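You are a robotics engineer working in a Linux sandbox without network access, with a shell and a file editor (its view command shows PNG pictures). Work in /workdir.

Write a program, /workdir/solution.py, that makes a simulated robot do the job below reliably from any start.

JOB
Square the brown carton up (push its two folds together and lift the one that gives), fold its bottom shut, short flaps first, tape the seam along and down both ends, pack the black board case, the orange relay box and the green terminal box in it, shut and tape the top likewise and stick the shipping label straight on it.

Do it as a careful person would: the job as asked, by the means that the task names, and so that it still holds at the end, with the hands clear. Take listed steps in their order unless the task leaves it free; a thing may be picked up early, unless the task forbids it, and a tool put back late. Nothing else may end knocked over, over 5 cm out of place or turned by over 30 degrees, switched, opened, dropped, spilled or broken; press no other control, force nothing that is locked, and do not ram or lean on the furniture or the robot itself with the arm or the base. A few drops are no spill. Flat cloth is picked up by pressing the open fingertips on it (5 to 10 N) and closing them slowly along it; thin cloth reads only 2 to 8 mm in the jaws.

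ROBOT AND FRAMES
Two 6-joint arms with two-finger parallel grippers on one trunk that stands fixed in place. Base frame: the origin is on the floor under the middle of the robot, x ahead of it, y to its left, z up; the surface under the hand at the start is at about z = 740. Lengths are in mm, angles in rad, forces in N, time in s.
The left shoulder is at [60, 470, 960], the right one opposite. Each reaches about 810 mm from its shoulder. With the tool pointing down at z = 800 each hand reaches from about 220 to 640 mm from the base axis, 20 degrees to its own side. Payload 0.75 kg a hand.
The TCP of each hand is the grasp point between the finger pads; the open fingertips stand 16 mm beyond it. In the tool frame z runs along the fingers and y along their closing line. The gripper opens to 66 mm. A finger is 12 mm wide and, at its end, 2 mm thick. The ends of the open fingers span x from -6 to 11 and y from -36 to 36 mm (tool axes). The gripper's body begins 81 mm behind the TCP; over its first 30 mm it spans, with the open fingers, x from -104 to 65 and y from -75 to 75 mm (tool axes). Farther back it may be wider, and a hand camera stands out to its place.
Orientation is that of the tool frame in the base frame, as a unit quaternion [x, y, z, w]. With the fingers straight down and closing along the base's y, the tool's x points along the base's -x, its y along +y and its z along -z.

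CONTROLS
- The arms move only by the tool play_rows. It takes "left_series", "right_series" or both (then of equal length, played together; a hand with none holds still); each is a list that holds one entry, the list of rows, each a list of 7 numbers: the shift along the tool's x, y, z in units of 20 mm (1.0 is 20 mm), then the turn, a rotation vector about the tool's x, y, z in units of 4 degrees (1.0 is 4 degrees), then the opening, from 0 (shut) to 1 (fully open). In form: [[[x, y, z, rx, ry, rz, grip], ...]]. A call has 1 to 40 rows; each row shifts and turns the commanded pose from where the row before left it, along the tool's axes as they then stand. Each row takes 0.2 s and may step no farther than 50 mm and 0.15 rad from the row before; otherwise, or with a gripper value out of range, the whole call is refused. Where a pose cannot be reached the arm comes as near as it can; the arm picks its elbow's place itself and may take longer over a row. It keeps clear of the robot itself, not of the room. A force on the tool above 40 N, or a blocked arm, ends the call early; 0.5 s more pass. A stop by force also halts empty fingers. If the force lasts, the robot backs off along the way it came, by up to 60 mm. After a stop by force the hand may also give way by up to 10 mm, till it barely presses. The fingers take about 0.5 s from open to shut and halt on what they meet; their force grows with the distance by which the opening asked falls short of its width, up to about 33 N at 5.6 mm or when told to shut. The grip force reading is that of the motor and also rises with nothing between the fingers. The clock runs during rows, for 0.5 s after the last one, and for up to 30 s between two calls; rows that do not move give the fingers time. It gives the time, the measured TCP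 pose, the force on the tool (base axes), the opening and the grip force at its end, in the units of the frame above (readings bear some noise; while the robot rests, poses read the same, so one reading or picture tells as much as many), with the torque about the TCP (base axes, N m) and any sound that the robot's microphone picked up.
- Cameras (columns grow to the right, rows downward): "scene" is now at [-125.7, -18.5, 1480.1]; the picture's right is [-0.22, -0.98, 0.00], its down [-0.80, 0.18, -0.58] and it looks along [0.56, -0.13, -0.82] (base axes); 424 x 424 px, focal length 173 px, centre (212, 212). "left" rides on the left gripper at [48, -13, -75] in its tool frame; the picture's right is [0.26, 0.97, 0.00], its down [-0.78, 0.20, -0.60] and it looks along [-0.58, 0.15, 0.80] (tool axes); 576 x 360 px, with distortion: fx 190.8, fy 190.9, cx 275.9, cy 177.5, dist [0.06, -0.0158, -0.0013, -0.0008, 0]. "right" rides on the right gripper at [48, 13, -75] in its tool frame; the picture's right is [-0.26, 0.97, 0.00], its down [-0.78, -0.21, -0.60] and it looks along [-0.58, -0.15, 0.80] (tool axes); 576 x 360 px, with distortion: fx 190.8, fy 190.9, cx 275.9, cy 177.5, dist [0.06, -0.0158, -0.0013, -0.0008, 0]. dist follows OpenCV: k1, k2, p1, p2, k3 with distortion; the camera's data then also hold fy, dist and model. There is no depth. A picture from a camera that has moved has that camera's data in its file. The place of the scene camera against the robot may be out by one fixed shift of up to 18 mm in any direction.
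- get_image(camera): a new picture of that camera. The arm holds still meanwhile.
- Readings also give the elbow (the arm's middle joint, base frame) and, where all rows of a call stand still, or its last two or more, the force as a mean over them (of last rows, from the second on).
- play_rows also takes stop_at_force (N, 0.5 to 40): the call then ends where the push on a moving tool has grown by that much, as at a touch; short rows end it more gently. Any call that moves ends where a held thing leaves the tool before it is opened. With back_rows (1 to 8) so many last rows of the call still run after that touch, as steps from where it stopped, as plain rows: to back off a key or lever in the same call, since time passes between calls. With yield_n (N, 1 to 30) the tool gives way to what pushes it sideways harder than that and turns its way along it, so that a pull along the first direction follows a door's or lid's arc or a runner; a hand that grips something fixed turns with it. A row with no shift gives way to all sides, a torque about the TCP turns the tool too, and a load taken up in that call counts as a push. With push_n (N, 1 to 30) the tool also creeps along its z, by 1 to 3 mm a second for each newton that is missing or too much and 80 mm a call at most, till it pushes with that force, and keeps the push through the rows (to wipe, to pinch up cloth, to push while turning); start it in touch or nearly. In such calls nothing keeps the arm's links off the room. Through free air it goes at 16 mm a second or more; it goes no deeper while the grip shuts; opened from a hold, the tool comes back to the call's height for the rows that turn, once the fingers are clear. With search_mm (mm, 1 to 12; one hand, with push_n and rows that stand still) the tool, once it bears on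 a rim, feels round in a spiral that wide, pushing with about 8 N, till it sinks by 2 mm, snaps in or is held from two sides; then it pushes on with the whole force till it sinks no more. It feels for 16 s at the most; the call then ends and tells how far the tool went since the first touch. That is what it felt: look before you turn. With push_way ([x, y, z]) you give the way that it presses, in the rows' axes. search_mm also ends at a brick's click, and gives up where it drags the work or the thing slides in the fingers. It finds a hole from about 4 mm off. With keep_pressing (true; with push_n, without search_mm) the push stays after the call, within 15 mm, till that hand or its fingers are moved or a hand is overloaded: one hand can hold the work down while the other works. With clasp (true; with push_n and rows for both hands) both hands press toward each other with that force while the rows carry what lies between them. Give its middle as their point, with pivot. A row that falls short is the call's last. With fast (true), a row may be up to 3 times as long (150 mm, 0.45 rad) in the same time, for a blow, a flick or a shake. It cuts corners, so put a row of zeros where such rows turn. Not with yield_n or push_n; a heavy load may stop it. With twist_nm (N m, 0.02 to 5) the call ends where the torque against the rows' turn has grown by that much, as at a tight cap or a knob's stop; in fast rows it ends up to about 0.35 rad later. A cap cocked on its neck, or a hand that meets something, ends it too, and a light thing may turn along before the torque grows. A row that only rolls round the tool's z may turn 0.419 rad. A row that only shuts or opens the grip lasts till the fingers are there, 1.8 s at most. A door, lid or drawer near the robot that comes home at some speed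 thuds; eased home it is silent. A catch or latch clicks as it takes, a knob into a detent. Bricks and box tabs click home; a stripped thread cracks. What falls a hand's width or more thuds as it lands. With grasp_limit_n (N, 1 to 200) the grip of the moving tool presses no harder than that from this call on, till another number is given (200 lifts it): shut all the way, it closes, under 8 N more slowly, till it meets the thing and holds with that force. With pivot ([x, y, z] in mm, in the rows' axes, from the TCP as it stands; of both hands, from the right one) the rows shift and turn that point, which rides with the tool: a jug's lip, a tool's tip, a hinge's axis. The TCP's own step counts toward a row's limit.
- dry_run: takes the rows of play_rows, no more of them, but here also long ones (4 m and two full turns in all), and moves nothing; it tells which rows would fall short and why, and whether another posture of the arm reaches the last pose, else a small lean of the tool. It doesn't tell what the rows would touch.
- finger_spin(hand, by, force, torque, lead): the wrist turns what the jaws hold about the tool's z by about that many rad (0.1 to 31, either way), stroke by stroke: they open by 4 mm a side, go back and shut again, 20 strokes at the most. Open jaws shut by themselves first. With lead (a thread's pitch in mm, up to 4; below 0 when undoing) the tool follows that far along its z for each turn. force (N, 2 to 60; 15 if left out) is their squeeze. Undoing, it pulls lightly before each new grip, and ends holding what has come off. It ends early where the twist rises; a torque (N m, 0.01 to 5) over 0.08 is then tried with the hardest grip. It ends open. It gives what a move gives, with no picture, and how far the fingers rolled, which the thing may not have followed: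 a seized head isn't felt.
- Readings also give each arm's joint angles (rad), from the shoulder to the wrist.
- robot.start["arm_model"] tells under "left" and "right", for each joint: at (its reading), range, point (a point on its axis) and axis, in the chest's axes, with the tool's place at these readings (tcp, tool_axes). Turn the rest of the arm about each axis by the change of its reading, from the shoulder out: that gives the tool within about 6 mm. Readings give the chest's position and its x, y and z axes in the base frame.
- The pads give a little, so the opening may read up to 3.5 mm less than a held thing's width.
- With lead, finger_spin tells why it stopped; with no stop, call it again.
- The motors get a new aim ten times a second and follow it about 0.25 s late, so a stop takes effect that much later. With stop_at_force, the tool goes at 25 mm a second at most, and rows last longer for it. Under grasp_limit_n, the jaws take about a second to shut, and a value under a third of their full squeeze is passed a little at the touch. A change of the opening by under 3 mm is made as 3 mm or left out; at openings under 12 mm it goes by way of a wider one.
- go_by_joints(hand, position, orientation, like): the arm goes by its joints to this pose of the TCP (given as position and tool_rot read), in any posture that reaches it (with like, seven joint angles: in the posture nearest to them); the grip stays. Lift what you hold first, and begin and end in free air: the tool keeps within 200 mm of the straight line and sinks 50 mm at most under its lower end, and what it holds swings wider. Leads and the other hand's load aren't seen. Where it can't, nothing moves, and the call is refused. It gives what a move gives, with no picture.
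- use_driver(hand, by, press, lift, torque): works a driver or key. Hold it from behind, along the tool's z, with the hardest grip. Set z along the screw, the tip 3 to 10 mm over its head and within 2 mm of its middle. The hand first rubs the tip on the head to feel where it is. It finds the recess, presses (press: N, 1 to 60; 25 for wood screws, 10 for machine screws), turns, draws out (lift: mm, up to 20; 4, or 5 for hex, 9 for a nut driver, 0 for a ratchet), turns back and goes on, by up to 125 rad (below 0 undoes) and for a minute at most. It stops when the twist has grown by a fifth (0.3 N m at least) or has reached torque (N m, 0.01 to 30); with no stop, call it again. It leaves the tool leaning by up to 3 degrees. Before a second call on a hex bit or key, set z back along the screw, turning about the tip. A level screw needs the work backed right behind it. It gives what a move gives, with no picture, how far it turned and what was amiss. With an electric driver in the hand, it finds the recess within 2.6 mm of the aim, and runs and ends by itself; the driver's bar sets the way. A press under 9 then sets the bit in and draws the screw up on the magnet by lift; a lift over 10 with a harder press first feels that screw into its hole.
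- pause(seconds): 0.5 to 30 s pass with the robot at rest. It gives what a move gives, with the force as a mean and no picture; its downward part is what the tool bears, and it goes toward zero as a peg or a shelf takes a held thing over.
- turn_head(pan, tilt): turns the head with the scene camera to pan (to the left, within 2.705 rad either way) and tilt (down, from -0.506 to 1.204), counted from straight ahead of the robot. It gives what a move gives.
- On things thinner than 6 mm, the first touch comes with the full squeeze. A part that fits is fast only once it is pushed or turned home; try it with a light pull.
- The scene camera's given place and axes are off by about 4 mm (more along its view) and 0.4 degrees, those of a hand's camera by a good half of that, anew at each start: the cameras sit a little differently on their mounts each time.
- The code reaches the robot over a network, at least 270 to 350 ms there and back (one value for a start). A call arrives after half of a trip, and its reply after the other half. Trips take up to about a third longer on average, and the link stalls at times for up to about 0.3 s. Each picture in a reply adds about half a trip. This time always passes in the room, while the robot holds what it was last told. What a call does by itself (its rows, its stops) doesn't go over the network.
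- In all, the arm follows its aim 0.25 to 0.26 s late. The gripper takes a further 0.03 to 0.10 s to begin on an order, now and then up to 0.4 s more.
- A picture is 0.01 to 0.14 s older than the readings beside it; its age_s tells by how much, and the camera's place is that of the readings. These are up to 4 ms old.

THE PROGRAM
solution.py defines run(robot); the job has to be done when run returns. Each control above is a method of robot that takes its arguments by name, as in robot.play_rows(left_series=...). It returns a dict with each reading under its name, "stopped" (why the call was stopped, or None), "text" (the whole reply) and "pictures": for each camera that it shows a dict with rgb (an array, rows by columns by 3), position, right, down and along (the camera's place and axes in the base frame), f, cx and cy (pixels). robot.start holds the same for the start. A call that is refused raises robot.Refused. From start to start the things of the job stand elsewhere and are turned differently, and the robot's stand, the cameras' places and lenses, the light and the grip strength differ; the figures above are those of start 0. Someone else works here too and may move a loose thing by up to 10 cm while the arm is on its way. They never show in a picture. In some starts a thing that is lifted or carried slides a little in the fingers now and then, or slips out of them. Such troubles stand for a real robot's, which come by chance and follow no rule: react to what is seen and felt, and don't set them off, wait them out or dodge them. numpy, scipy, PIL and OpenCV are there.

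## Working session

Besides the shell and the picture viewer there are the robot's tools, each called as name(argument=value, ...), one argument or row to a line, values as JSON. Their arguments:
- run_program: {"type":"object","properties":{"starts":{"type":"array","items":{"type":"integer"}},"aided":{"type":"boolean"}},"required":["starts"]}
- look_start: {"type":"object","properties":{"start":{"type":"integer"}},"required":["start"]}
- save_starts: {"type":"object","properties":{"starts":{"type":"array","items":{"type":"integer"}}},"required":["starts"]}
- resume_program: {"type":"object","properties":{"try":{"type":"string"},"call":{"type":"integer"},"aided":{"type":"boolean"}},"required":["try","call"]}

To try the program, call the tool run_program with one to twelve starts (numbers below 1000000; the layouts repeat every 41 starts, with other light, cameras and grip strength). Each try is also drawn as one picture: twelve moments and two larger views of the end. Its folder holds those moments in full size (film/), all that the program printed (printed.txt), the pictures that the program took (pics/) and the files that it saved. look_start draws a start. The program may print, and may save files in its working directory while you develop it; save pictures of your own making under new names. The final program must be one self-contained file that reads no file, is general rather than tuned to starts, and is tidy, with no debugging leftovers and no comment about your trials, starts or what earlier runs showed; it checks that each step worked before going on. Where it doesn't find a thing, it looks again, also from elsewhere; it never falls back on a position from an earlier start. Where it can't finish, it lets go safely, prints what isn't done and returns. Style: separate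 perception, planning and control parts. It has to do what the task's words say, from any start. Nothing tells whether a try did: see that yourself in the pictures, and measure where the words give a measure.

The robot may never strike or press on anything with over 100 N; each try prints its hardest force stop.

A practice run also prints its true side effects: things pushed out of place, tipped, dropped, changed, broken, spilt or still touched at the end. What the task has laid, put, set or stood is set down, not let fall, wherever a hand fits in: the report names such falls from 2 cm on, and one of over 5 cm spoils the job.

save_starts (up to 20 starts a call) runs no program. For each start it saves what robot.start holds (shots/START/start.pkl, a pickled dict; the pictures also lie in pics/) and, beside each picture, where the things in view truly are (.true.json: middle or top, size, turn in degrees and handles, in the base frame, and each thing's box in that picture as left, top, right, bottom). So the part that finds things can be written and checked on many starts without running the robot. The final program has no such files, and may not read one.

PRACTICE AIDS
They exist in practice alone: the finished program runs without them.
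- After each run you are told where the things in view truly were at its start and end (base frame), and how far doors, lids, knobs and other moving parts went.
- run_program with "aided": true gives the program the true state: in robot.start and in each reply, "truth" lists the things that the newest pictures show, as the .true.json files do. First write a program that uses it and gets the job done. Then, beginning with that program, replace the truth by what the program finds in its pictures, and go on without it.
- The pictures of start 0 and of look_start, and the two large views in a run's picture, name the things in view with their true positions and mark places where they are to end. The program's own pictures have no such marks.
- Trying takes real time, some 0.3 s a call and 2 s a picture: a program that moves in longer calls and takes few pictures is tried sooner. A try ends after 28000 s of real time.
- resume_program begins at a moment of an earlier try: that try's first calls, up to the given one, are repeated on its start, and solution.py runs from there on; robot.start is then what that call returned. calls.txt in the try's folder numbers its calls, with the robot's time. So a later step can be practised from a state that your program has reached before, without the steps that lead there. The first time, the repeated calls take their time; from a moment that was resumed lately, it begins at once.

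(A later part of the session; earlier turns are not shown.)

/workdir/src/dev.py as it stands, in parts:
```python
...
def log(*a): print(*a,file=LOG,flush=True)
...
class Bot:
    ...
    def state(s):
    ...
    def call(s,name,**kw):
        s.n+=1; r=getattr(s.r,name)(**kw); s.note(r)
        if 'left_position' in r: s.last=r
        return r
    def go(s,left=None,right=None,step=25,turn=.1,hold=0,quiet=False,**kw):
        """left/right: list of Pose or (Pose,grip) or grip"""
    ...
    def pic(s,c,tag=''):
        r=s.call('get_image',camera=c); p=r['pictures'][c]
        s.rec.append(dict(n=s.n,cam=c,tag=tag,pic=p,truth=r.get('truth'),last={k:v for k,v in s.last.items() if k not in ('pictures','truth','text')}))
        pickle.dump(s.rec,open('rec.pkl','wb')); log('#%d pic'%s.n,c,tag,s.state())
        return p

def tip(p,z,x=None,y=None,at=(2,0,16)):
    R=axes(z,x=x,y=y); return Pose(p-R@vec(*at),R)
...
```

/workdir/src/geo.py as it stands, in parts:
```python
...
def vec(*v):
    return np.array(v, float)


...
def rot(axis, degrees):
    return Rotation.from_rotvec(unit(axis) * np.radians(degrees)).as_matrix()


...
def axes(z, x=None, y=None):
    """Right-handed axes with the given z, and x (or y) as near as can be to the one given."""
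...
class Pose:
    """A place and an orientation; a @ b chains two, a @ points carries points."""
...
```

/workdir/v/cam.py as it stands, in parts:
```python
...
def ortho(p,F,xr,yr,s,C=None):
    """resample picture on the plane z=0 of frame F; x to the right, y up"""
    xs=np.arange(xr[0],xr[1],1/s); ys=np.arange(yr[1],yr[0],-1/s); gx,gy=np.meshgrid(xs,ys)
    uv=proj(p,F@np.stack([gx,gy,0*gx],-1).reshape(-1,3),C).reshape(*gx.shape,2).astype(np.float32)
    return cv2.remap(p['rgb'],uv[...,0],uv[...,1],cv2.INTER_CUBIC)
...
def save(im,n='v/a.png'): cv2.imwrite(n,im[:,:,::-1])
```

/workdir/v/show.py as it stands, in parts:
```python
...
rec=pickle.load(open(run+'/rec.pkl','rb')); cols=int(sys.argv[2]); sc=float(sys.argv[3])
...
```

```bash
cd /workdir; cat exp/e9.py; cat v/show.py; cat v/cam.py
```

```text
def run(robot):
    b=Bot(robot)
    def flat():
        t=b.T['brown carton']; return Pose([*t['centre'][:2],740],rot(Z,t['yaw']))
    def L(C,s,z,til=35): v=C.R[:,1]; return tip(C@vec(s,0,z),rot(v,-til)@-Z,x=-v)
    def Rr(C,s,z,til=20): v=C.R[:,1]; return tip(C@vec(s,0,z),rot(v,til)@-Z,x=-v)
    def tz(h): return (b.meas(h)@vec(2,0,16))[2]-740
    C=flat()
    b.go(left=(L(C,-50,60),0),right=(Rr(C,150,60),0),step=40,quiet=True)
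    b.go(left=L(C,-50,1),right=Rr(C,150,5),step=10,hold=2,quiet=True)
    D=Pose([335,0,740],rot(Z,-90))
    b.go(left=L(D,-50,1),right=Rr(D,150,5),step=15,hold=2,quiet=True)
    b.go(left=L(D,-50,50),right=Rr(D,150,50),step=20,quiet=True)
    tl,tr=45,40
    C=flat()
    b.go(left=L(C,-125,50,tl),right=Rr(C,278,50,tr),step=30,quiet=True)
    for dz in (0,2,3.5,5,6.5,8):
        C=flat()
        b.go(left=L(C,-122,12,tl),right=Rr(C,272,12,tr),step=15,quiet=True)
        b.go(left=L(C,-122,-3,tl),right=Rr(C,272,-5,tr),step=8,hold=1,quiet=True)
        z0=tz('right'); z=z0+dz+5
        for k in range(3):
            b.go(right=Rr(C,268-2*k,z,tr),left=L(C,-108,-3,tl),step=8,hold=1,quiet=True); e=tz('right')-z0-dz
            if abs(e)<.5: break
            z-=e*1.2
        b.go(right=Rr(C,256,z,tr),step=4,hold=1,quiet=True); log('dz',dz,'z0 %.1f got %.1f left z %.1f'%(z0,tz('right')-z0,tz('left')))
        b.go(right=Rr(C,240,z+2,tr),left=L(C,-100,0,tl),step=6,quiet=True)
        for d in (26,40):
            b.go(right=Rr(C,260-d,z+50,tr),left=L(C,-110+d*.6,0,tl),step=10,hold=2)
            if b.T['brown carton left wall']['now']>5: break
        b.go(right=Rr(C,250,z+6,tr),left=L(C,-106,0,tl),step=10,quiet=True)
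        b.go(right=Rr(C,280,z+6,tr),left=L(C,-125,6,tl),step=10,hold=1,quiet=True); log(b.state())
import sys,pickle,glob,numpy as np,cv2
# show.py run cols scale [indices]
run=sorted(glob.glob(f'runs/{sys.argv[1]}*'))[-1] if sys.argv[1]!='last' else sorted(glob.glob('runs/*'),key=lambda s:int(s.split('/')[1].split('_')[0]))[-1]
rec=pickle.load(open(run+'/rec.pkl','rb')); cols=int(sys.argv[2]); sc=float(sys.argv[3])
idx=range(len(rec))
if len(sys.argv)>4:
    idx=[]
    for a in sys.argv[4:]:
        if ':' in a: x,y=a.split(':'); idx+=list(range(len(rec)))[slice(int(x) if x else None,int(y) if y else None)]
        elif a.lstrip('-').isdigit(): idx.append(int(a)%len(rec))
        else: idx+=[i for i,r in enumerate(rec) if a in r['tag'] or a==r['cam']]
W,H=int(576*sc),int(360*sc); ims=[]
for i in idx:
    r=rec[i]; p=r['pic']; im=p['rgb']
    if isinstance(im,bytes): im=cv2.imdecode(np.frombuffer(im,np.uint8),1)
    if r['cam']=='scene':
        d=np.array([400,-150,850.])-p['position']; z=d@p['along']; u=p['cx']+p['f']*(d@p['right'])/z; v=p['cy']+p['f']*(d@p['down'])/z
        k=W/(p['f']*1000/z); M=np.array([[k,0,W/2-k*u],[0,k,H/2-k*v]]); im=cv2.warpAffine(im,M,(W,H),flags=cv2.INTER_CUBIC)
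    else:
        im=cv2.resize(im[::-1,::-1] if p['down'][2]>-.3 else im,(W,H),interpolation=cv2.INTER_CUBIC if sc>1 else cv2.INTER_AREA)
    im=np.ascontiguousarray(im); cv2.putText(im,f"{i} #{r['n']} {r['cam'][0]} {r['tag']}",(4,14),0,.5,(255,255,0),1,cv2.LINE_AA); ims.append(im)
while len(ims)%cols: ims.append(np.zeros((H,W,3),np.uint8))
cv2.imwrite('v/a.png',np.vstack([np.hstack(ims[i:i+cols]) for i in range(0,len(ims),cols)])[:,:,::-1]); print(run,len(rec))
import sys; sys.path.insert(0,'/workdir/src')
from geo import *
import pickle
np.set_printoptions(precision=1,suppress=True,linewidth=200)
def campose(p): return Pose(p['position'],np.column_stack([p['right'],p['down'],p['along']]))
def K(p): return np.array([[p['f'],0,p['cx']],[0,p.get('fy',p['f']),p['cy']],[0,0,1.]])
def proj(p,P,C=None):
    C=C or campose(p); c=C.inv()@np.asarray(P,float).reshape(-1,3)
    return cv2.projectPoints(c,np.zeros(3),np.zeros(3),K(p),np.array(p.get('dist',np.zeros(5)),float))[0].reshape(-1,2)
def ortho(p,F,xr,yr,s,C=None):
    """resample picture on the plane z=0 of frame F; x to the right, y up"""
    xs=np.arange(xr[0],xr[1],1/s); ys=np.arange(yr[1],yr[0],-1/s); gx,gy=np.meshgrid(xs,ys)
    uv=proj(p,F@np.stack([gx,gy,0*gx],-1).reshape(-1,3),C).reshape(*gx.shape,2).astype(np.float32)
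    return cv2.remap(p['rgb'],uv[...,0],uv[...,1],cv2.INTER_CUBIC)
def grid(im,xr,yr,s,st=20):
    im=im.copy(); o=im.copy()
    for x in range(-1000,1000,st):
        if xr[0]<=x<xr[1]: cv2.line(o,(int((x-xr[0])*s),0),(int((x-xr[0])*s),im.shape[0]),(255,0,0),1); cv2.putText(im,str(x),(int((x-xr[0])*s)+2,12),0,.4,(255,0,255),1)
        if yr[0]<x<=yr[1]: cv2.line(o,(0,int((yr[1]-x)*s)),(im.shape[1],int((yr[1]-x)*s)),(255,0,0),1); cv2.putText(im,str(x),(2,int((yr[1]-x)*s)-2),0,.4,(255,0,255),1)
    return cv2.addWeighted(im,.7,o,.3,0)
def save(im,n='v/a.png'): cv2.imwrite(n,im[:,:,::-1])
```

View /workdir/start0/pics/000_scene.png

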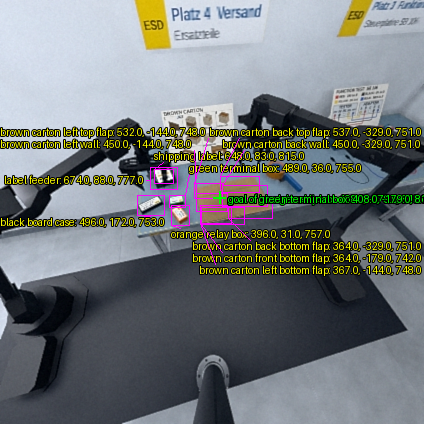

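```bash
cd /workdir; ls shots/0/pics; python3 -c "
import json
d=json.load(open('shots/0/pics/000_scene.true.json'))
for t in (d if isinstance(d,list) else d.get('things',d)): print(t)
"; ls v; ls runs/002_start1/pics runs/004_start0/pics
```

```text
000_left.json
000_left.png
000_left.true.json
000_right.json
000_right.png
000_right.true.json
000_scene.json
000_scene.png
000_scene.true.json
{'name': 'brown carton', 'centre': [450.0, -179.0, 742.0], 'size': [220.0, 96.0, 4.0], 'yaw': -90.0, 'tilt': 0, 'foot_top_z': [740.0, 743.0]}
{'name': 'black board case', 'centre': [496.0, 172.0, 753.0], 'size': [120.0, 54.0, 26.0], 'yaw': -68.0, 'tilt': 0, 'foot_top_z': [740.0, 766.0], 'box': [137, 195, 164, 215]}
{'name': 'brown carton inside', 'top': [408.0, -179.0, 818.0], 'size': [208.0, 138.0], 'yaw': -90.0}
{'name': 'orange relay box', 'centre': [396.0, 31.0, 757.0], 'size': [82.0, 50.0, 34.0], 'yaw': 24.0, 'tilt': 0, 'foot_top_z': [740.0, 774.0], 'box': [171, 205, 189, 225]}
{'name': 'green terminal box', 'centre': [489.0, 36.0, 755.0], 'size': [72.0, 46.0, 30.0], 'yaw': -88.0, 'tilt': 0, 'foot_top_z': [740.0, 770.0], 'box': [169, 195, 185, 207]}
{'name': 'shipping label', 'centre': [648.0, 83.0, 815.0], 'size': [76.0, 114.0, 0.0], 'yaw': -78.0, 'tilt': 0, 'foot_top_z': [814.0, 816.0], 'box': [154, 169, 173, 183]}
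{'name': 'brown carton back bottom flap', 'centre': [364.0, -329.0, 751.0], 'handles': [[334.0, -365.0, 751.0]], 'moves': 'turns', 'axis': [0.0, -1.0, 0.0], 'pivot': [402.0, -329.0, 751.0], 'now': 0.0, 'shut_open': [90.0, 0.0], 'box': [228, 198, 272, 218]}
{'name': 'brown carton back wall', 'centre': [450.0, -329.0, 751.0], 'moves': 'turns', 'axis': [-1.0, 0.0, 0.0], 'pivot': [451.0, -439.0, 749.0], 'now': 178.0, 'shut_open': [90.0, 0.0], 'box': [222, 185, 267, 206]}
{'name': 'brown carton front bottom flap', 'centre': [364.0, -179.0, 742.0], 'handles': [[334.0, -144.0, 742.0]], 'moves': 'turns', 'axis': [0.0, 1.0, 0.0], 'pivot': [402.0, -179.0, 742.0], 'now': 0.0, 'shut_open': [90.0, 0.0], 'box': [201, 207, 244, 224]}
{'name': 'brown carton left bottom flap', 'centre': [367.0, -144.0, 748.0], 'handles': [[338.0, -168.0, 749.0]], 'moves': 'turns', 'axis': [0.0, -1.0, 0.03], 'pivot': [406.0, -144.0, 748.0], 'now': 0.0, 'shut_open': [90.0, 0.0], 'box': [200, 205, 231, 223]}
{'name': 'brown carton left wall', 'centre': [450.0, -144.0, 748.0], 'moves': 'turns', 'axis': [-1.0, 0.0, 0.0], 'pivot': [450.0, -219.0, 749.0], 'now': 2.0, 'shut_open': [90.0, 0.0], 'box': [196, 193, 227, 211]}
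{'name': 'brown carton back top flap', 'centre': [537.0, -329.0, 751.0], 'handles': [[566.0, -329.0, 751.0]], 'moves': 'turns', 'axis': [0.0, 1.0, 0.0], 'pivot': [499.0, -329.0, 751.0], 'now': 0.0, 'shut_open': [90.0, 0.0], 'box': [220, 176, 259, 192]}
{'name': 'brown carton front top flap', 'centre': [536.0, -179.0, 742.0], 'handles': [[566.0, -179.0, 742.0]], 'moves': 'turns', 'axis': [0.0, -1.0, 0.0], 'pivot': [498.0, -179.0, 742.0], 'now': 0.0, 'shut_open': [90.0, 0.0]}
{'name': 'brown carton left top flap', 'centre': [532.0, -144.0, 748.0], 'handles': [[562.0, -144.0, 748.0]], 'moves': 'turns', 'axis': [0.0, 1.0, -0.03], 'pivot': [494.0, -144.0, 748.0], 'now': 0.0, 'shut_open': [90.0, 0.0], 'box': [194, 183, 222, 198]}
{'name': 'label feeder', 'centre': [674.0, 88.0, 777.0], 'size': [120.0, 118.0, 75.0], 'yaw': -78.0, 'tilt': 0, 'foot_top_z': [740.0, 815.0], 'box': [150, 167, 177, 189]}
a.png
b.png
cam.py
kin_fit.py
mont.py
show.py
runs/002_start1/pics:
000_left.json
000_left.png
000_right.json
000_right.png
000_scene.json
000_scene.png

runs/004_start0/pics:
000_left.json
000_left.png
000_right.json
000_right.png
000_scene.json
000_scene.png
001_scene.json
001_scene.png
```

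```bash
cd /workdir; python3 v/show.py 002 3 0.9; python3 -c "
import pickle
r=pickle.load(open('runs/002_start1/rec.pkl','rb'))
print([(x['cam'],x['tag']) for x in r])"
```

```text
Traceback (most recent call last):
  File "/workdir/v/show.py", line 4, in <module>
    rec=pickle.load(open(run+'/rec.pkl','rb')); cols=int(sys.argv[2]); sc=float(sys.argv[3])
                    ~~~~^^^^^^^^^^^^^^^^^^^^^
FileNotFoundError: [Errno 2] No such file or directory: 'runs/002_start1/rec.pkl'
Traceback (most recent call last):
  File "<string>", line 3, in <module>
    r=pickle.load(open('runs/002_start1/rec.pkl','rb'))
                  ~~~~^^^^^^^^^^^^^^^^^^^^^^^^^^^^^^^^
FileNotFoundError: [Errno 2] No such file or directory: 'runs/002_start1/rec.pkl'
```

```bash
cd /workdir; ls runs/*/ | head -120; ls pics exp
```

```text
runs/002_start1/:
pics

runs/004_start0/:
calls.txt
film
film.png
pics
printed.txt
solution.py

runs/005_start3/:
calls.txt
film
film.png
log.txt
pics
printed.txt
solution.py

runs/006_start5/:
calls.txt
film
film.png
log.txt
pics
printed.txt
rec.pkl
solution.py

runs/007_start7/:
calls.txt
film
film.png
log.txt
pics
printed.txt
rec.pkl
solution.py

runs/008_start7/:
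calls.txt
film
film.png
log.txt
pics
printed.txt
rec.pkl
solution.py

runs/009_start7/:
calls.txt
film
film.png
log.txt
pics
printed.txt
rec.pkl
solution.py

runs/010_start7/:
calls.txt
film
film.png
log.txt
pics
printed.txt
rec.pkl
solution.py

runs/011_start7/:
calls.txt
film
film.png
log.txt
pics
printed.txt
rec.pkl
solution.py

runs/012_start7/:
calls.txt
film
film.png
log.txt
pics
printed.txt
rec.pkl
solution.py

runs/013_start48/:
calls.txt
film
film.png
log.txt
pics
printed.txt
solution.py

runs/013_start7/:
calls.txt
film
film.png
log.txt
pics
printed.txt
solution.py
exp:
e1.py
e2.py
e3.py
e4.py
e5.py
e6.py
e7.py
e8.py
e9.py

pics:
```

```bash
cd /workdir; python3 -c "
import pickle
r=pickle.load(open('runs/006_start5/rec.pkl','rb'))
print([(i,x['cam'],x['tag']) for i,x in enumerate(r)])"; python3 v/show.py 006 3 0.9 0:9
```

```text
[(0, 'right', 'gun'), (1, 'right', 'gun'), (2, 'right', 'gun'), (3, 'right', 'gun'), (4, 'right', 'gun'), (5, 'right', 'gun'), (6, 'left', 'hand'), (7, 'left', 'hand'), (8, 'left', 'hand'), (9, 'right', 'shut'), (10, 'left', 'hand'), (11, 'left', 'hand')]
runs/006_start5 12
```

View /workdir/v/a.png

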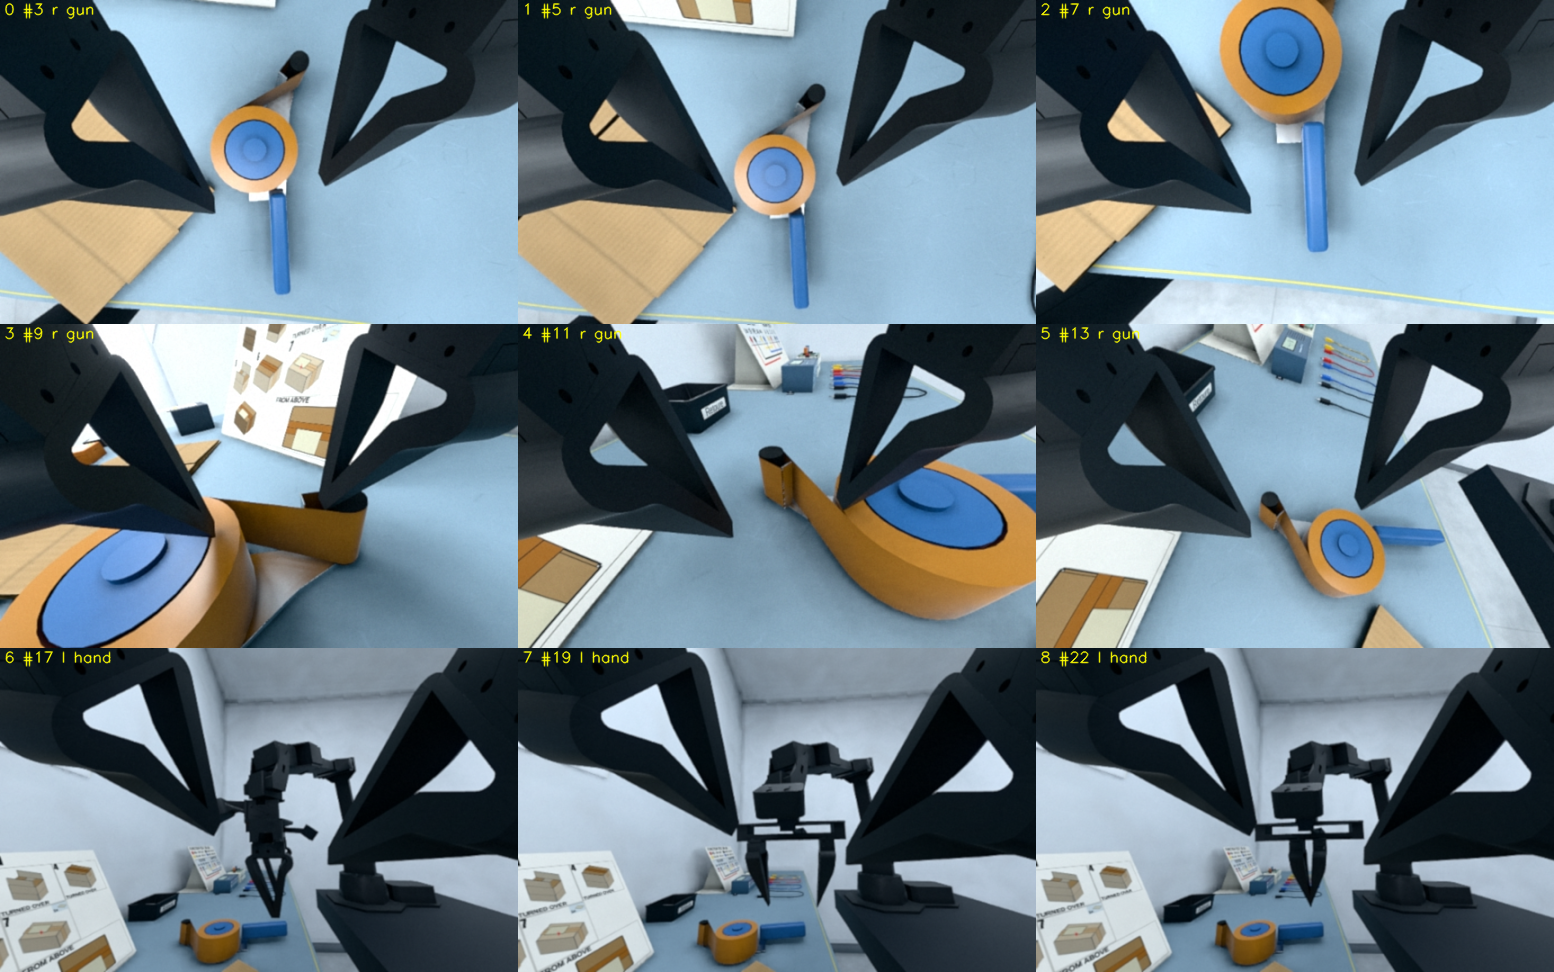

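```bash
cd /workdir; df -h /workdir | tail -1; tail -3 runs/010_start7/calls.txt | cut -c1-200; head -3 runs/010_start7/calls.txt | cut -c1-200; cat runs/012_start7/printed.txt | head; python3 - <<'E'
import json,glob
for s in range(0,40):
    d={}
    for f in glob.glob(f'shots/{s}/pics/*.true.json'):
        for t in json.load(open(f)): d[t['name']]=t
    g=lambda n:('(%4d %4d %4d)'%(*d[n]['centre'][:2],d[n]['yaw']) if n in d else '      -        ')
    print('%2d'%s,'C',g('brown carton'),'K',g('black board case'),'O',g('orange relay box'),'G',g('green terminal box'),'F',g('label feeder'),'T',g('blue tape gun'))
E
```

```text
/dev/vda        252G  1.6G   80G   2% /
64 130.4 s get_image
65 141.4 s pause
66 141.7 s get_image
1 2.6 s play_rows
2 5.0 s play_rows
3 9.0 s play_rowsTraceback (most recent call last):
  File "<stdin>", line 5, in <module>
TypeError: string indices must be integers, not 'str'
```

```bash
cd /workdir; cat > v/truth.py <<'E'
import json,glob
def truth(s):
    d={}
    for f in glob.glob(f'/workdir/shots/{s}/pics/*.true.json'):
        j=json.load(open(f))
        for t in (j if isinstance(j,list) else j['things']): d[t['name']]=t
    return d
E
python3 - <<'E'
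import sys; sys.path.insert(0,'v')
from truth import truth
for s in range(0,40):
    d=truth(s)
    g=lambda n:('%4d %4d %4d|'%(*d[n]['centre'][:2],d[n]['yaw']) if n in d else '      -       |')
    print('%2d'%s,'C',g('brown carton'),'K',g('black board case'),'O',g('orange relay box'),'G',g('green terminal box'),'F',g('label feeder'),'T',g('blue tape gun'))
E
```

```text
 0 C  450 -179  -90| K  496  172  -68| O  396   31   24| G  489   36  -88| F  674   88  -78| T       -       |
 1 C  418 -223  -88| K  355  125   -2| O  303  -67 -179| G  476  -50  150| F  531  122 -106| T  466 -541  -16|
 2 C  386  -93  -72| K  463  256   63| O  345  115  -28| G  501  108  -76| F  637  164  -76| T       -       |
 3 C  343 -222  -80| K  340   75  -82| O  442  131 -170| G  300  -47  121| F  488   -3  -75| T  476 -656    9|
 4 C       -       | K  395  218 -117| O  318  -19   74| G  378   93 -177| F  536   81 -101| T       -       |
 5 C       -       | K  373  312   -4| O  340  151   79| G  436  206    1| F  620  202  -94| T  453 -396   11|
 6 C  428 -152  -63| K  421  177  167| O  321   62 -115| G  423   57  -67| F  586   99  -99| T       -       |
 7 C  399  -81  -76| K  317  337  176| O  457  278   -7| G  439  171  124| F  598  173  -93| T       -       |
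 8 C  466 -261  -83| K  417   14  -42| O  564  131  112| G  342 -122 -112| F  603    3  -87| T  541 -595  -17|
 9 C  359 -137  -66| K  517  227   15| O  289   56   89| G  387   39 -170| F  515   90 -103| T       -       |
10 C       -       | K  344  220  153| O  414   97  161| G  513  223   39| F  561  110  -90| T       -       |
11 C  427  -75  -76| K  389  203   -1| O  290   77  103| G  405  107 -114| F  588  183  -69| T       -       |
12 C  466 -225  -75| K  519  188  -25| O  328   73  -80| G  420   10  -35| F  566   50  -76| T  479 -563   20|
13 C  455 -192  -88| K  354  124   17| O  362  -22   -5| G  499  -11  -92| F  634   30  -79| T       -       |
14 C       -       | K  382  118   82| O  350  -17  111| G  442  -47   -7| F  587   83 -106| T  454 -507    6|
15 C  430 -183  -73| K  333  225 -151| O  302   67   87| G  392  106  -35| F  540  126  -59| T  469 -539   19|
16 C  318 -102  -85| K  482  224  162| O  319   70   17| G  455  107  -75| F  585   45  -97| T       -       |
17 C  425 -135  -90| K  479  236  173| O  367   69  174| G  341  196   75| F  561  110  -90| T  449 -533    5|
18 C  420 -157  -87| K  372  197  -69| O  312   31   75| G  394   44   81| F  615  101 -124| T  480 -508   -5|
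19 C       -       | K  364  158  -99| O  331  -16  -43| G  493  -19   78| F  556  120  -62| T  476 -628   13|
20 C       -       | K  425  204  -90| O  309   61 -161| G  422   57  154| F  548  133  -83| T       -       |
21 C  405 -104  -79| K  330  250   90| O  438   96  -47| G  304  118  139| F  591  235  -73| T       -       |
22 C  408 -129  -69| K  433  213  180| O  342  128   -2| G  443   97 -149| F  592   59  -99| T       -       |
23 C  454 -136  -94| K  417  189    1| O  295  -13 -111| G  406   58 -137| F  598  120 -100| T       -       |
24 C  475  -85  -90| K  432  240  120| O  438  133 -180| G  554  275   44| F  611  160  -90| T  499 -483    5|
25 C  459 -297  -67| K  490   24   70| O  333   54   15| G  463  -97  -17| F  627  -13  -73| T  478 -637  -10|
26 C  423 -123  -99| K  348  216   -8| O  337   68  -66| G  440   73  142| F  561  110  -90| T  449 -533    5|
27 C       -       | K  583  114  123| O  406  -81  -23| G  365   28  -50| F  563  -34  -97| T  530 -625   13|
28 C  370  -58  -68| K  514  247 -111| O  325  130  -82| G  409  156  -76| F  588   78  -97| T       -       |
29 C       -       | K  356  210   75| O  315   70  -45| G  491  122  112| F       -       | T       -       |
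30 C  517  -54  -92| K  355  266   53| O  347  108   55| G  494  273  -24| F  552  152  -90| T       -       |
31 C  417 -162 -104| K  440  148  -93| O  288   67   84| G  432   30  177| F  577  100 -129| T       -       |
32 C  416  -85  -62| K  392  309   88| O  530  276 -115| G  438  163   24| F  670  198 -105| T  488 -402  -13|
33 C  425  -35  -90| K  420  322  -29| O  300  113   -1| G  428  156   73| F  561  210  -90| T       -       |
34 C  329 -143  -85| K  471  205  152| O  323  215 -132| G  419   95  -76| F  620  105  -95| T       -       |
35 C  347 -174  -94| K  426  105   91| O  301  122  175| G  324  -16  176| F  573    8 -107| T       -       |
36 C       -       | K  405  178 -167| O  328  -24  179| G  450   63 -177| F  611   60  -90| T  499 -583    5|
37 C       -       | K  460  217  156| O  337  100  -27| G  329  229  123| F  611  110  -90| T       -       |
38 C       -       | K  443  112   59| O  341 -101  104| G  654  182   92| F  638   39  -72| T  482 -577   16|
39 C  368 -110  -74| K  481  230    4| O  343  220  156| G  395   99 -171| F  549   86  -88| T       -       |
```

```bash
cd /workdir; cat > v/top.py <<'E'
import sys; sys.path.insert(0,'/workdir/v')
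from cam import *
ims=[]
for s in sys.argv[1:]:
    st=pickle.load(open(f'/workdir/shots/{s}/start.pkl','rb')); p=st['pictures']['scene']
    xr,yr=(-600,800),(100,950)
    F=Pose([0,0,740],np.column_stack([-Y,X,Z]))
    im=ortho(p,F,xr,yr,.36); o=im.copy()
    for x in range(200,900,100): cv2.line(o,(0,int((yr[1]-x)*.36)),(600,int((yr[1]-x)*.36)),(255,0,0),1); cv2.putText(im,str(x),(0,int((yr[1]-x)*.36)),0,.35,(255,0,255),1)
    for y in range(-600,800,200): cv2.line(o,(int((y-xr[0])*.36),0),(int((y-xr[0])*.36),600),(255,0,0) if y else (255,255,0),1)
    im=cv2.addWeighted(im,.75,o,.25,0); cv2.putText(im,s,(30,20),0,.7,(255,0,0),2); ims.append(im)
while len(ims)%3: ims.append(0*im)
save(np.vstack([np.hstack(ims[i:i+3]) for i in range(0,len(ims),3)]))
E
python3 v/top.py 17 3 8 9 16 25 27 30 31 32 35 38
```

```text
(no output)
```

View /workdir/v/a.png

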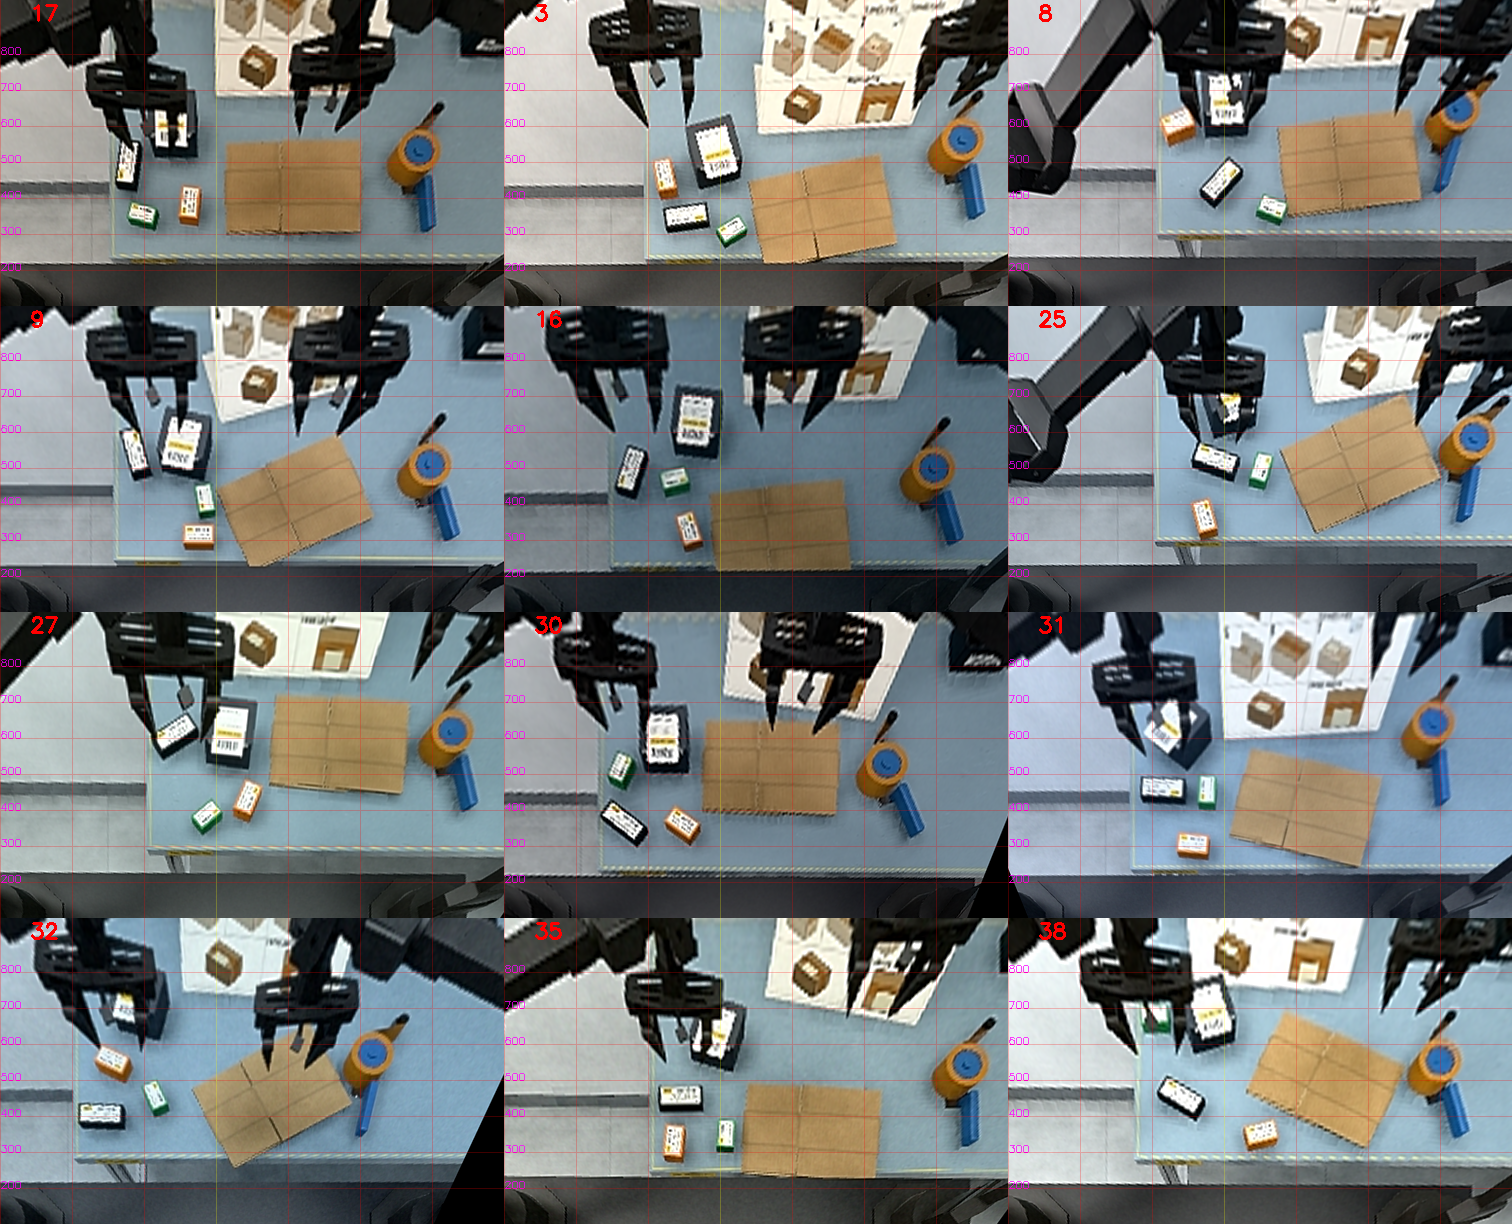

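```bash
cd /workdir; cat > src/replay.py <<'E'
import pickle, glob, os, json
class Replay:
    """dev only: records replies; replays the first calls of an earlier try"""
    def __init__(s,robot,run=None,call=0):
        s.robot=robot; s.n=0; s.call=call; s.old=[]; s.out=open('calls.pkl','wb') if robot is not None else open(os.devnull,'wb')
        s.Refused=robot.Refused if robot is not None else RuntimeError
        if run:
            f=open(glob.glob('/workdir/runs/%s*/calls.pkl'%run)[0],'rb')
            try:
                while len(s.old)<=call: s.old.append(pickle.load(f))
            except EOFError: pass
            s.start=s.old[0][2]
        else: s.start=robot.start
        pickle.dump(('start',{},s.start),s.out); s.out.flush(); s.warned=False
    def __getattr__(s,name):
        def f(**kw):
            if s.n<s.call:
                if s.n+1>=len(s.old): raise SystemExit('end of record')
                n0,k0,r=s.old[s.n+1]
                if n0!=name: raise SystemExit('replay: call %d is %s, was %s'%(s.n+1,name,n0))
                if not s.warned and name=='play_rows':
                    for k in kw:
                        if k.endswith('series') and (k not in k0 or np.shape(kw[k])!=np.shape(k0[k]) or np.abs(np.array(kw[k])-k0[k]).max()>.02): print('replay differs from call',s.n+1); s.warned=True; break
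                kw=k0
            elif s.robot is None: raise SystemExit('end of record')
            else: r=getattr(s.robot,name)(**kw)
            s.n+=1; pickle.dump((name,kw,r),s.out); s.out.flush()
            return r
        return f
E
cat > mk <<'E'
#!/bin/bash
# mk exp.py [run call]
cd /workdir; (cat src/geo.py src/replay.py src/dev.py "$1"; echo; echo "_run=run"; if [ -n "$2" ]; then echo "def run(robot): _run(Replay(robot,'$2',$3))"; else echo "def run(robot): _run(Replay(robot))"; fi) > solution.py; python3 -m py_compile solution.py; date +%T
E
cat > lg <<'E'
#!/bin/bash
# lg [from-call] [run]
cd /workdir; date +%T; if [ -n "$2" ]; then d=$(ls -d runs/$2* | tail -1); else d=$(ls -d runs/* | sort -t/ -k2 -n | tail -1); fi; echo $d
awk -v n=${1:-0} '/^#[0-9]+/{split($1,a,"#"); if(a[2]+0>=n) on=1} on||n==0' $d/log.txt
E
cat >> src/dev.py <<'E'
def carton_true(b):
    """front wall frame (x to right fold, y to top flaps, z inward) and opening angle"""
    T=b.T; c=vec(*T['brown carton']['centre']); A=[];Bv=[]
    for n,v in (('front bottom flap',-X),('front top flap',X),('back bottom flap',X),('back top flap',-X),('left wall',-Y),('back wall',-Y),('right wall',None)):
        n='brown carton '+n
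        if v is not None and n in b.seen: A.append(v); Bv.append(T[n]['axis'])
    R=Rotation.align_vectors(Bv,A)[0].as_matrix()
    return Pose(c,R),T['brown carton left wall']['now']
def box_true(b):
    F,th=carton_true(b); return Pose(F@vec(75*np.cos(np.radians(th)),0,75*np.sin(np.radians(th))),F.R),th
E
cat > exp/e10.py <<'E'
def square(b):
    def flat():
        t=b.T['brown carton']; return Pose([*t['centre'][:2],740],rot(Z,t['yaw']))
    C=flat(); v=C.R[:,1]
    def L(s,z,til=45): return tip(C@vec(s,0,z),rot(v,-til)@-Z,x=-v)
    def fork(s,z,pitch,g):
        R=axes(rot(v,90-pitch)@-Z,x=-v); side=1 if R[2,1]<0 else -1
        return (Pose(C@vec(s,0,z)-R@vec(2,side*g/2,16),R),g/66)
    def nest(th,g,clear):
        a=np.radians(th); pitch=max(42,th/2); k=vec(110+150*np.cos(a),0,5+150*np.sin(a))
        R=axes(rot(v,90-pitch)@-Z,x=-v); return k,R
    b.go(left=(L(-125,60),0),right=fork(280,60,42,30),step=40,quiet=True)
    b.go(left=L(-122,12),right=fork(275,14,42,30),step=15,quiet=True)
    b.go(left=L(-120,0),right=fork(272,2,42,30),step=8,hold=1)
    b.pic('scene'); b.pic('right')
    b.go(left=L(-110,0),right=fork(262,3,42,30),step=4,hold=1)
    b.go(left=L(-106,0),right=fork(250,6,42,30),step=4,hold=1)
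    b.go(left=L(-104,0),right=fork(240,12,42,30),step=4,hold=1)
    b.go(left=L(-104,0),right=fork(238,35,42,30),step=6,hold=1)
    b.pic('scene'); b.pic('right')
    def wall(th,r=122,out=2):
        a=np.radians(th); return 110+r*np.cos(a)+out*np.sin(a),5+r*np.sin(a)-out*np.cos(a)
    for th in (30,45,60,75,90,105,115,122):
        g=np.interp(th,[20,60],[30,66]); pitch=max(42,th/2); r=np.interp(th,[20,45,60,90,120],[135,115,110,108,116])
        b.go(left=L(-112,0,np.interp(th,[60,110],[45,50])),right=fork(*wall(th,r),pitch,g),step=10,hold=1)
        if th in (60,90,122): b.pic('scene'); b.pic('right')
    b.go(left=L(-112,0,50),right=[fork(*wall(t,114),max(42,t/2),66) for t in (110,100,90,80)],step=8,hold=1)
    b.go(left=L(-150,40,50),right=fork(190,170,42,66),step=15,hold=1)
    b.pic('scene'); b.call('pause',seconds=10); log(b.state(),carton_true(b)[0].R.round(2).tolist())
def run(robot):
    b=Bot(robot); b.pic('scene'); log(sorted(b.seen)); square(b)
E
./mk exp/e10.py
```

```text
19:28:29
```

run_program(
  starts=[34],
  aided=true,
)

```text
start 34: the program ran to its end; ended at 53 s after 30 calls; force stops 3, the hardest at 50 N; side effects: none; picture: runs/014_start34/film.png
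truly, at the start (base frame, mm): brown carton middle [329.0, -143.0, 742.0], turned -85.0 degrees; black board case middle [471.0, 205.0, 753.0], turned 152.0 degrees; brown carton inside top [287.0, -147.0, 818.0], turned -85.0 degrees; orange relay box middle [323.0, 215.0, 757.0], turned -132.0 degrees; green terminal box middle [419.0, 95.0, 755.0], turned -76.0 degrees; shipping label middle [595.0, 108.0, 815.0], turned -95.0 degrees; brown carton left wall middle [326.0, -108.0, 748.0], turned to 2.0 degrees (shut 90.0, open 0.0); brown carton left top flap middle [408.0, -101.0, 748.0], turned to 0.0 degrees (shut 90.0, open 0.0); brown carton left bottom flap middle [244.0, -115.0, 748.0], turned to 0.0 degrees (shut 90.0, open 0.0); brown carton front top flap middle [415.0, -136.0, 742.0], turned to 0.0 degrees (shut 90.0, open 0.0); brown carton front bottom flap middle [243.0, -151.0, 742.0], turned to 0.0 degrees (shut 90.0, open 0.0); brown carton back wall middle [342.0, -293.0, 751.0], turned to 178.0 degrees (shut 90.0, open 0.0); label feeder middle [620.0, 105.0, 777.0], turned -95.0 degrees; brown carton back top flap middle [428.0, -285.0, 751.0], turned to 0.0 degrees (shut 90.0, open 0.0); brown carton back bottom flap middle [256.0, -300.0, 751.0], turned to 0.0 degrees (shut 90.0, open 0.0)
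truly, at the end (base frame, mm): brown carton middle [329.0, -153.0, 742.0], turned -84.0 degrees; black board case middle [471.0, 205.0, 753.0], turned 152.0 degrees; brown carton inside top [287.0, -157.0, 818.0], turned -84.0 degrees; orange relay box middle [323.0, 215.0, 757.0], turned -132.0 degrees; green terminal box middle [419.0, 95.0, 755.0], turned -76.0 degrees; shipping label middle [595.0, 108.0, 815.0], turned -95.0 degrees; brown carton left wall middle [326.0, -118.0, 748.0], turned to 2.0 degrees (shut 90.0, open 0.0); brown carton left bottom flap middle [244.0, -126.0, 748.0], turned to 0.0 degrees (shut 90.0, open 0.0); brown carton left top flap middle [408.0, -110.0, 748.0], turned to 0.0 degrees (shut 90.0, open 0.0); brown carton front bottom flap middle [243.0, -161.0, 742.0], turned to 0.0 degrees (shut 90.0, open 0.0); brown carton back wall middle [344.0, -302.0, 751.0], turned to 178.0 degrees (shut 90.0, open 0.0); brown carton front top flap middle [415.0, -144.0, 742.0], turned to 0.0 degrees (shut 90.0, open 0.0); brown carton back bottom flap middle [258.0, -310.0, 751.0], turned to 0.0 degrees (shut 90.0, open 0.0); brown carton back top flap middle [430.0, -294.0, 751.0], turned to 0.0 degrees (shut 90.0, open 0.0); blue tape gun middle [492.0, -510.0, 769.0], turned -28.0 degrees; label feeder middle [620.0, 105.0, 777.0], turned -95.0 degrees
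truly, parts that move: brown carton left wall turns from 90 (shut) to 0 (open) degrees: 2 at the start, 2 to 2 on the way, 2 at the end; brown carton left top flap turns from 90 (shut) to 0 (open) degrees: 0 at the start, 0 to 0 on the way, 0 at the end; brown carton left bottom flap turns from 90 (shut) to 0 (open) degrees: 0 at the start, 0 to 0 on the way, 0 at the end; brown carton front top flap turns from 90 (shut) to 0 (open) degrees: 0 at the start, 0 to 0 on the way, 0 at the end; brown carton front bottom flap turns from 90 (shut) to 0 (open) degrees: 0 at the start, 0 to 0 on the way, 0 at the end; brown carton back wall turns from 90 (shut) to 0 (open) degrees: 178 at the start, 178 to 178 on the way, 178 at the end; brown carton back top flap turns from 90 (shut) to 0 (open) degrees: 0 at the start, 0 to 0 on the way, 0 at the end; brown carton back bottom flap turns from 90 (shut) to 0 (open) degrees: 0 at the start, 0 to 0 on the way, 0 at the end
```

```bash
cd /workdir; ./lg; python3 v/show.py last 4 0.66
```

```text
19:29:31
runs/014_start34
#1 pic scene   LW=2.0 |carton [329, -143, 742] y-85 t0
['black board case', 'brown carton', 'brown carton back bottom flap', 'brown carton back top flap', 'brown carton back wall', 'brown carton front bottom flap', 'brown carton front top flap', 'brown carton inside', 'brown carton left bottom flap', 'brown carton left top flap', 'brown carton left wall', 'green terminal box', 'label feeder', 'orange relay box', 'shipping label']
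#4 L(321 -9 762) e(2 3 10)0 F(1 -2 0) R(360 -415 786) e(5 1 22)2 F(-2 1 6) g30.0  LW=2.0 |gun [493, -510, 773] y-14 t6 stopped in row 3 (right hand): the force on the tool passed its limit 
#5 pic scene   LW=2.0
#6 pic right   LW=2.0
#7 L(323 -13 762) e(3 9 10)1 F(1 0 -0) R(363 -414 785) e(9 -9 20)3 F(-0 1 5) g30.0  LW=2.0 stopped in row 6 (right hand): the force on the tool passed its limit 
#8 L(326 -21 762) e(5 5 10)1 F(1 -1 2) R(367 -412 783) e(14 -19 15)4 F(-4 2 3) g30.0  LW=2.0 |carton [329, -149, 742] y-85 t0 stopped in row 9 (right hand): the force on the tool passed its limit 
#9 L(325 -24 761) e(4 4 10)1 F(-8 20 18) R(365 -398 782) e(13 -14 8)3 F(3 -9 21) g30.0  LW=2.0 |carton [329, -151, 742] y-85 t0 
#10 L(326 -24 761) e(5 4 10)1 F(-8 18 18) R(352 -384 792) e(-0 -3 -5)0 F(6 -0 -7) g30.0  LW=2.0 |carton [329, -152, 742] y-85 t0 
#11 pic scene   LW=2.0
#12 pic right   LW=2.0
#13 L(326 -25 762) e(6 -5 10)1 F(2 -5 5) R(351 -364 826) e(1 -2 -6)1 F(8 -2 -7) g39.0  LW=2.0 |carton [329, -153, 742] y-84 t0 
#14 L(326 -25 762) e(6 -5 10)1 F(3 -5 5) R(346 -332 849) e(-1 -2 -6)1 F(8 -1 -6) g52.0  LW=2.0 
#15 L(326 -25 762) e(6 -5 10)1 F(2 -5 4) R(341 -301 868) e(-3 -3 -7)1 F(5 -0 -5)  LW=2.0 
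#16 pic scene   LW=2.0
#17 pic right   LW=2.0 |gun [492, -510, 769] y-28 t0
#18 L(326 -23 762) e(6 -4 11)2 F(2 -5 4) R(336 -275 878) e(-7 -3 -7)1 F(1 -0 -6)  LW=2.0 
#19 L(326 -22 761) e(6 -3 11)2 F(2 -3 5) R(334 -245 879) e(-5 -3 -9)1 F(1 -1 -6)  LW=2.0 
#20 pic scene   LW=2.0
#21 pic right   LW=2.0
#22 L(328 -22 761) e(7 -3 11)1 F(3 -3 5) R(332 -213 877) e(-5 -4 -10)1 F(-2 -1 -4)  LW=2.0 
#23 L(328 -22 761) e(7 -2 11)2 F(3 -4 5) R(332 -191 877) e(-2 -4 -4)1 F(-7 -4 1)  LW=2.0 
#24 L(328 -22 761) e(7 -2 11)2 F(0 -1 6) R(329 -177 870) e(-4 -5 -5)1 F(-6 -6 2)  LW=2.0 
#25 pic scene   LW=2.0
#26 pic right   LW=2.0
#27 L(328 -22 761) e(7 -2 11)2 F(1 -1 7) R(342 -266 890) e(0 -2 -2)1 F(2 0 2)  LW=2.0 
#28 L(317 20 783) e(0 2 -7)1 F(5 -7 -8) R(342 -322 935) e(-5 -0 -10)1 F(1 0 -8)  LW=2.0 
#29 pic scene   LW=2.0
 LW=2.0 [[0.1, 1.0, 0.0], [-1.0, 0.1, -0.0], [-0.0, 0.0, 1.0]]
runs/014_start34 12
```

View /workdir/v/a.png

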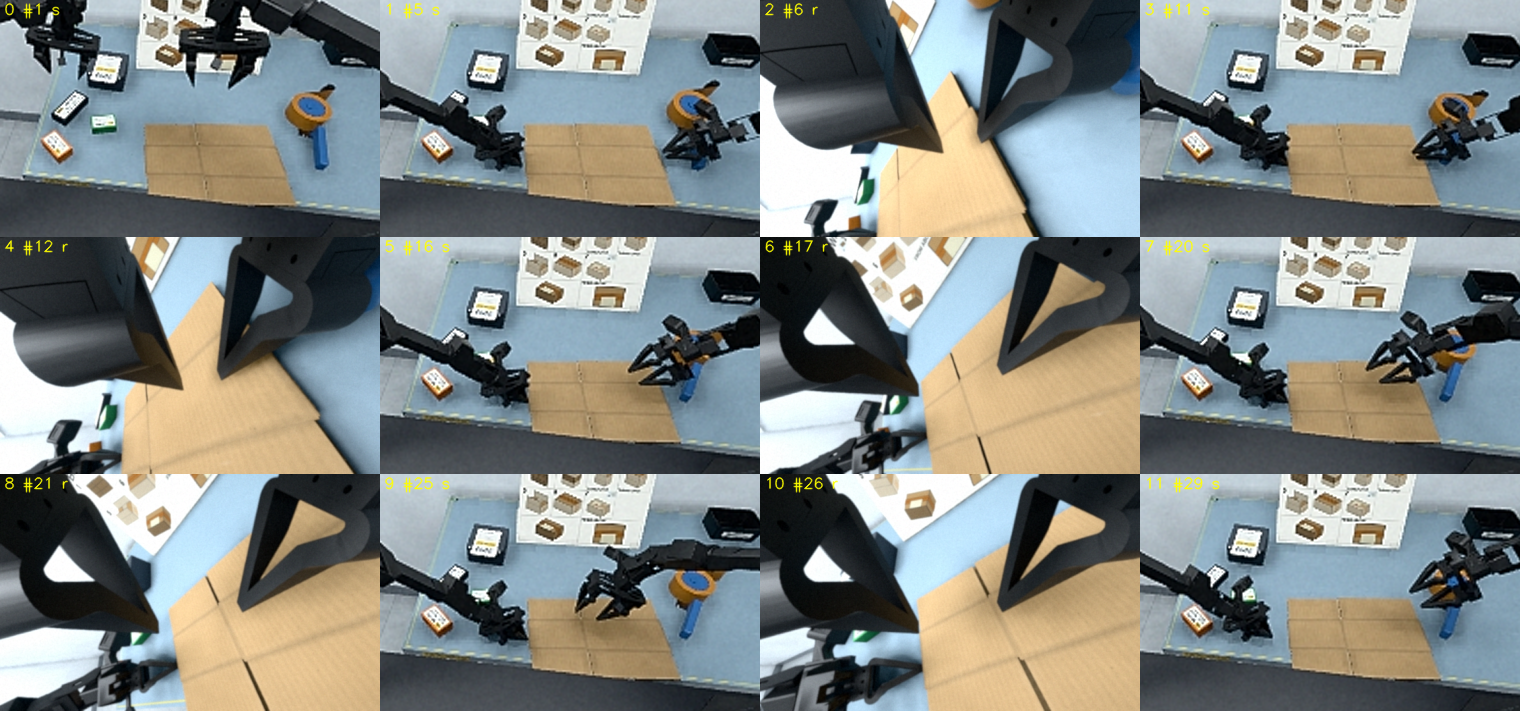

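```bash
cd /workdir; cat > exp/sq.py <<'E'
def square(b,shift=70,pics=False):
    t=b.T['brown carton']; C=Pose([*t['centre'][:2],740],rot(Z,t['yaw'])); v=C.R[:,1]
    def L(s,z,til=25): return (tip(C@vec(s,0,z),rot(v,-til)@-Z,x=-v),0)
    def fork(s,z,t=30,g=66):
        R=axes(rot(v,t)@-Z,x=-v); side=1 if R[2,1]<0 else -1
        return (Pose(C@vec(s,0,z)-R@vec(2,side*g/2,16),R),g/66)
    def P(*c):
        if pics:
            for x in c: b.pic(x)
    b.go(left=L(-125,60),right=fork(280,70),step=40,quiet=True)
    b.go(left=L(-122,14),right=fork(272,16),step=15,quiet=True)
    b.go(left=L(-120,0),right=fork(270,2),step=8,hold=1)
    P('right')
    b.go(left=L(-110,1),right=fork(258,4),step=4,hold=1)
    b.go(left=L(-102,1),right=fork(244,6),step=4,hold=1)
    b.go(left=L(-100,1),right=fork(238,35),step=6,hold=1)
    P('scene','right')
    def at(th,press=0):
        a=np.radians(th); sh=np.interp(th,[15,80],[0,shift]); k=vec(110+sh+150*np.cos(a),5+150*np.sin(a))
        if th<=60: d=np.interp(th,[20,55],[10,34]); p=k-d*vec(.5,.866)-vec(np.interp(th,[15,50],[10,0]),0)
        else: r=(30+press)/np.sin(a); p=k-r*vec(np.cos(a),np.sin(a))
        back=np.interp(th,[90,120],[0,90])
        return L(-110+sh+np.interp(th,[15,50],[8,0])-back,np.interp(th,[20,60,90,120],[2,8,8,30]),np.interp(th,[40,80],[25,45])),fork(*p)
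    for th in (25,35,45,60,75,85,95,105,115,122):
        l,r=at(th,np.interp(th,[75,90],[0,5])); b.go(left=l,right=r,step=10,hold=1)
        if th in (60,95,122): P('scene','right')
    b.go(right=[at(t,0)[1] for t in (110,100,90,80)],step=8,hold=1)
    b.go(left=L(-150,60,45),right=fork(200+shift,190),step=15,hold=1)
    P('scene')
E
cat > exp/e10.py <<'E'
exec(open('/workdir/exp/sq.py').read())
def run(robot):
    b=Bot(robot); b.pic('scene'); square(b,pics=True)
    b.call('pause',seconds=10); log(b.state(),carton_true(b)[0].R.round(2).tolist(),sorted(b.seen))
E
./mk exp/e10.py
```

```text
19:32:37
```

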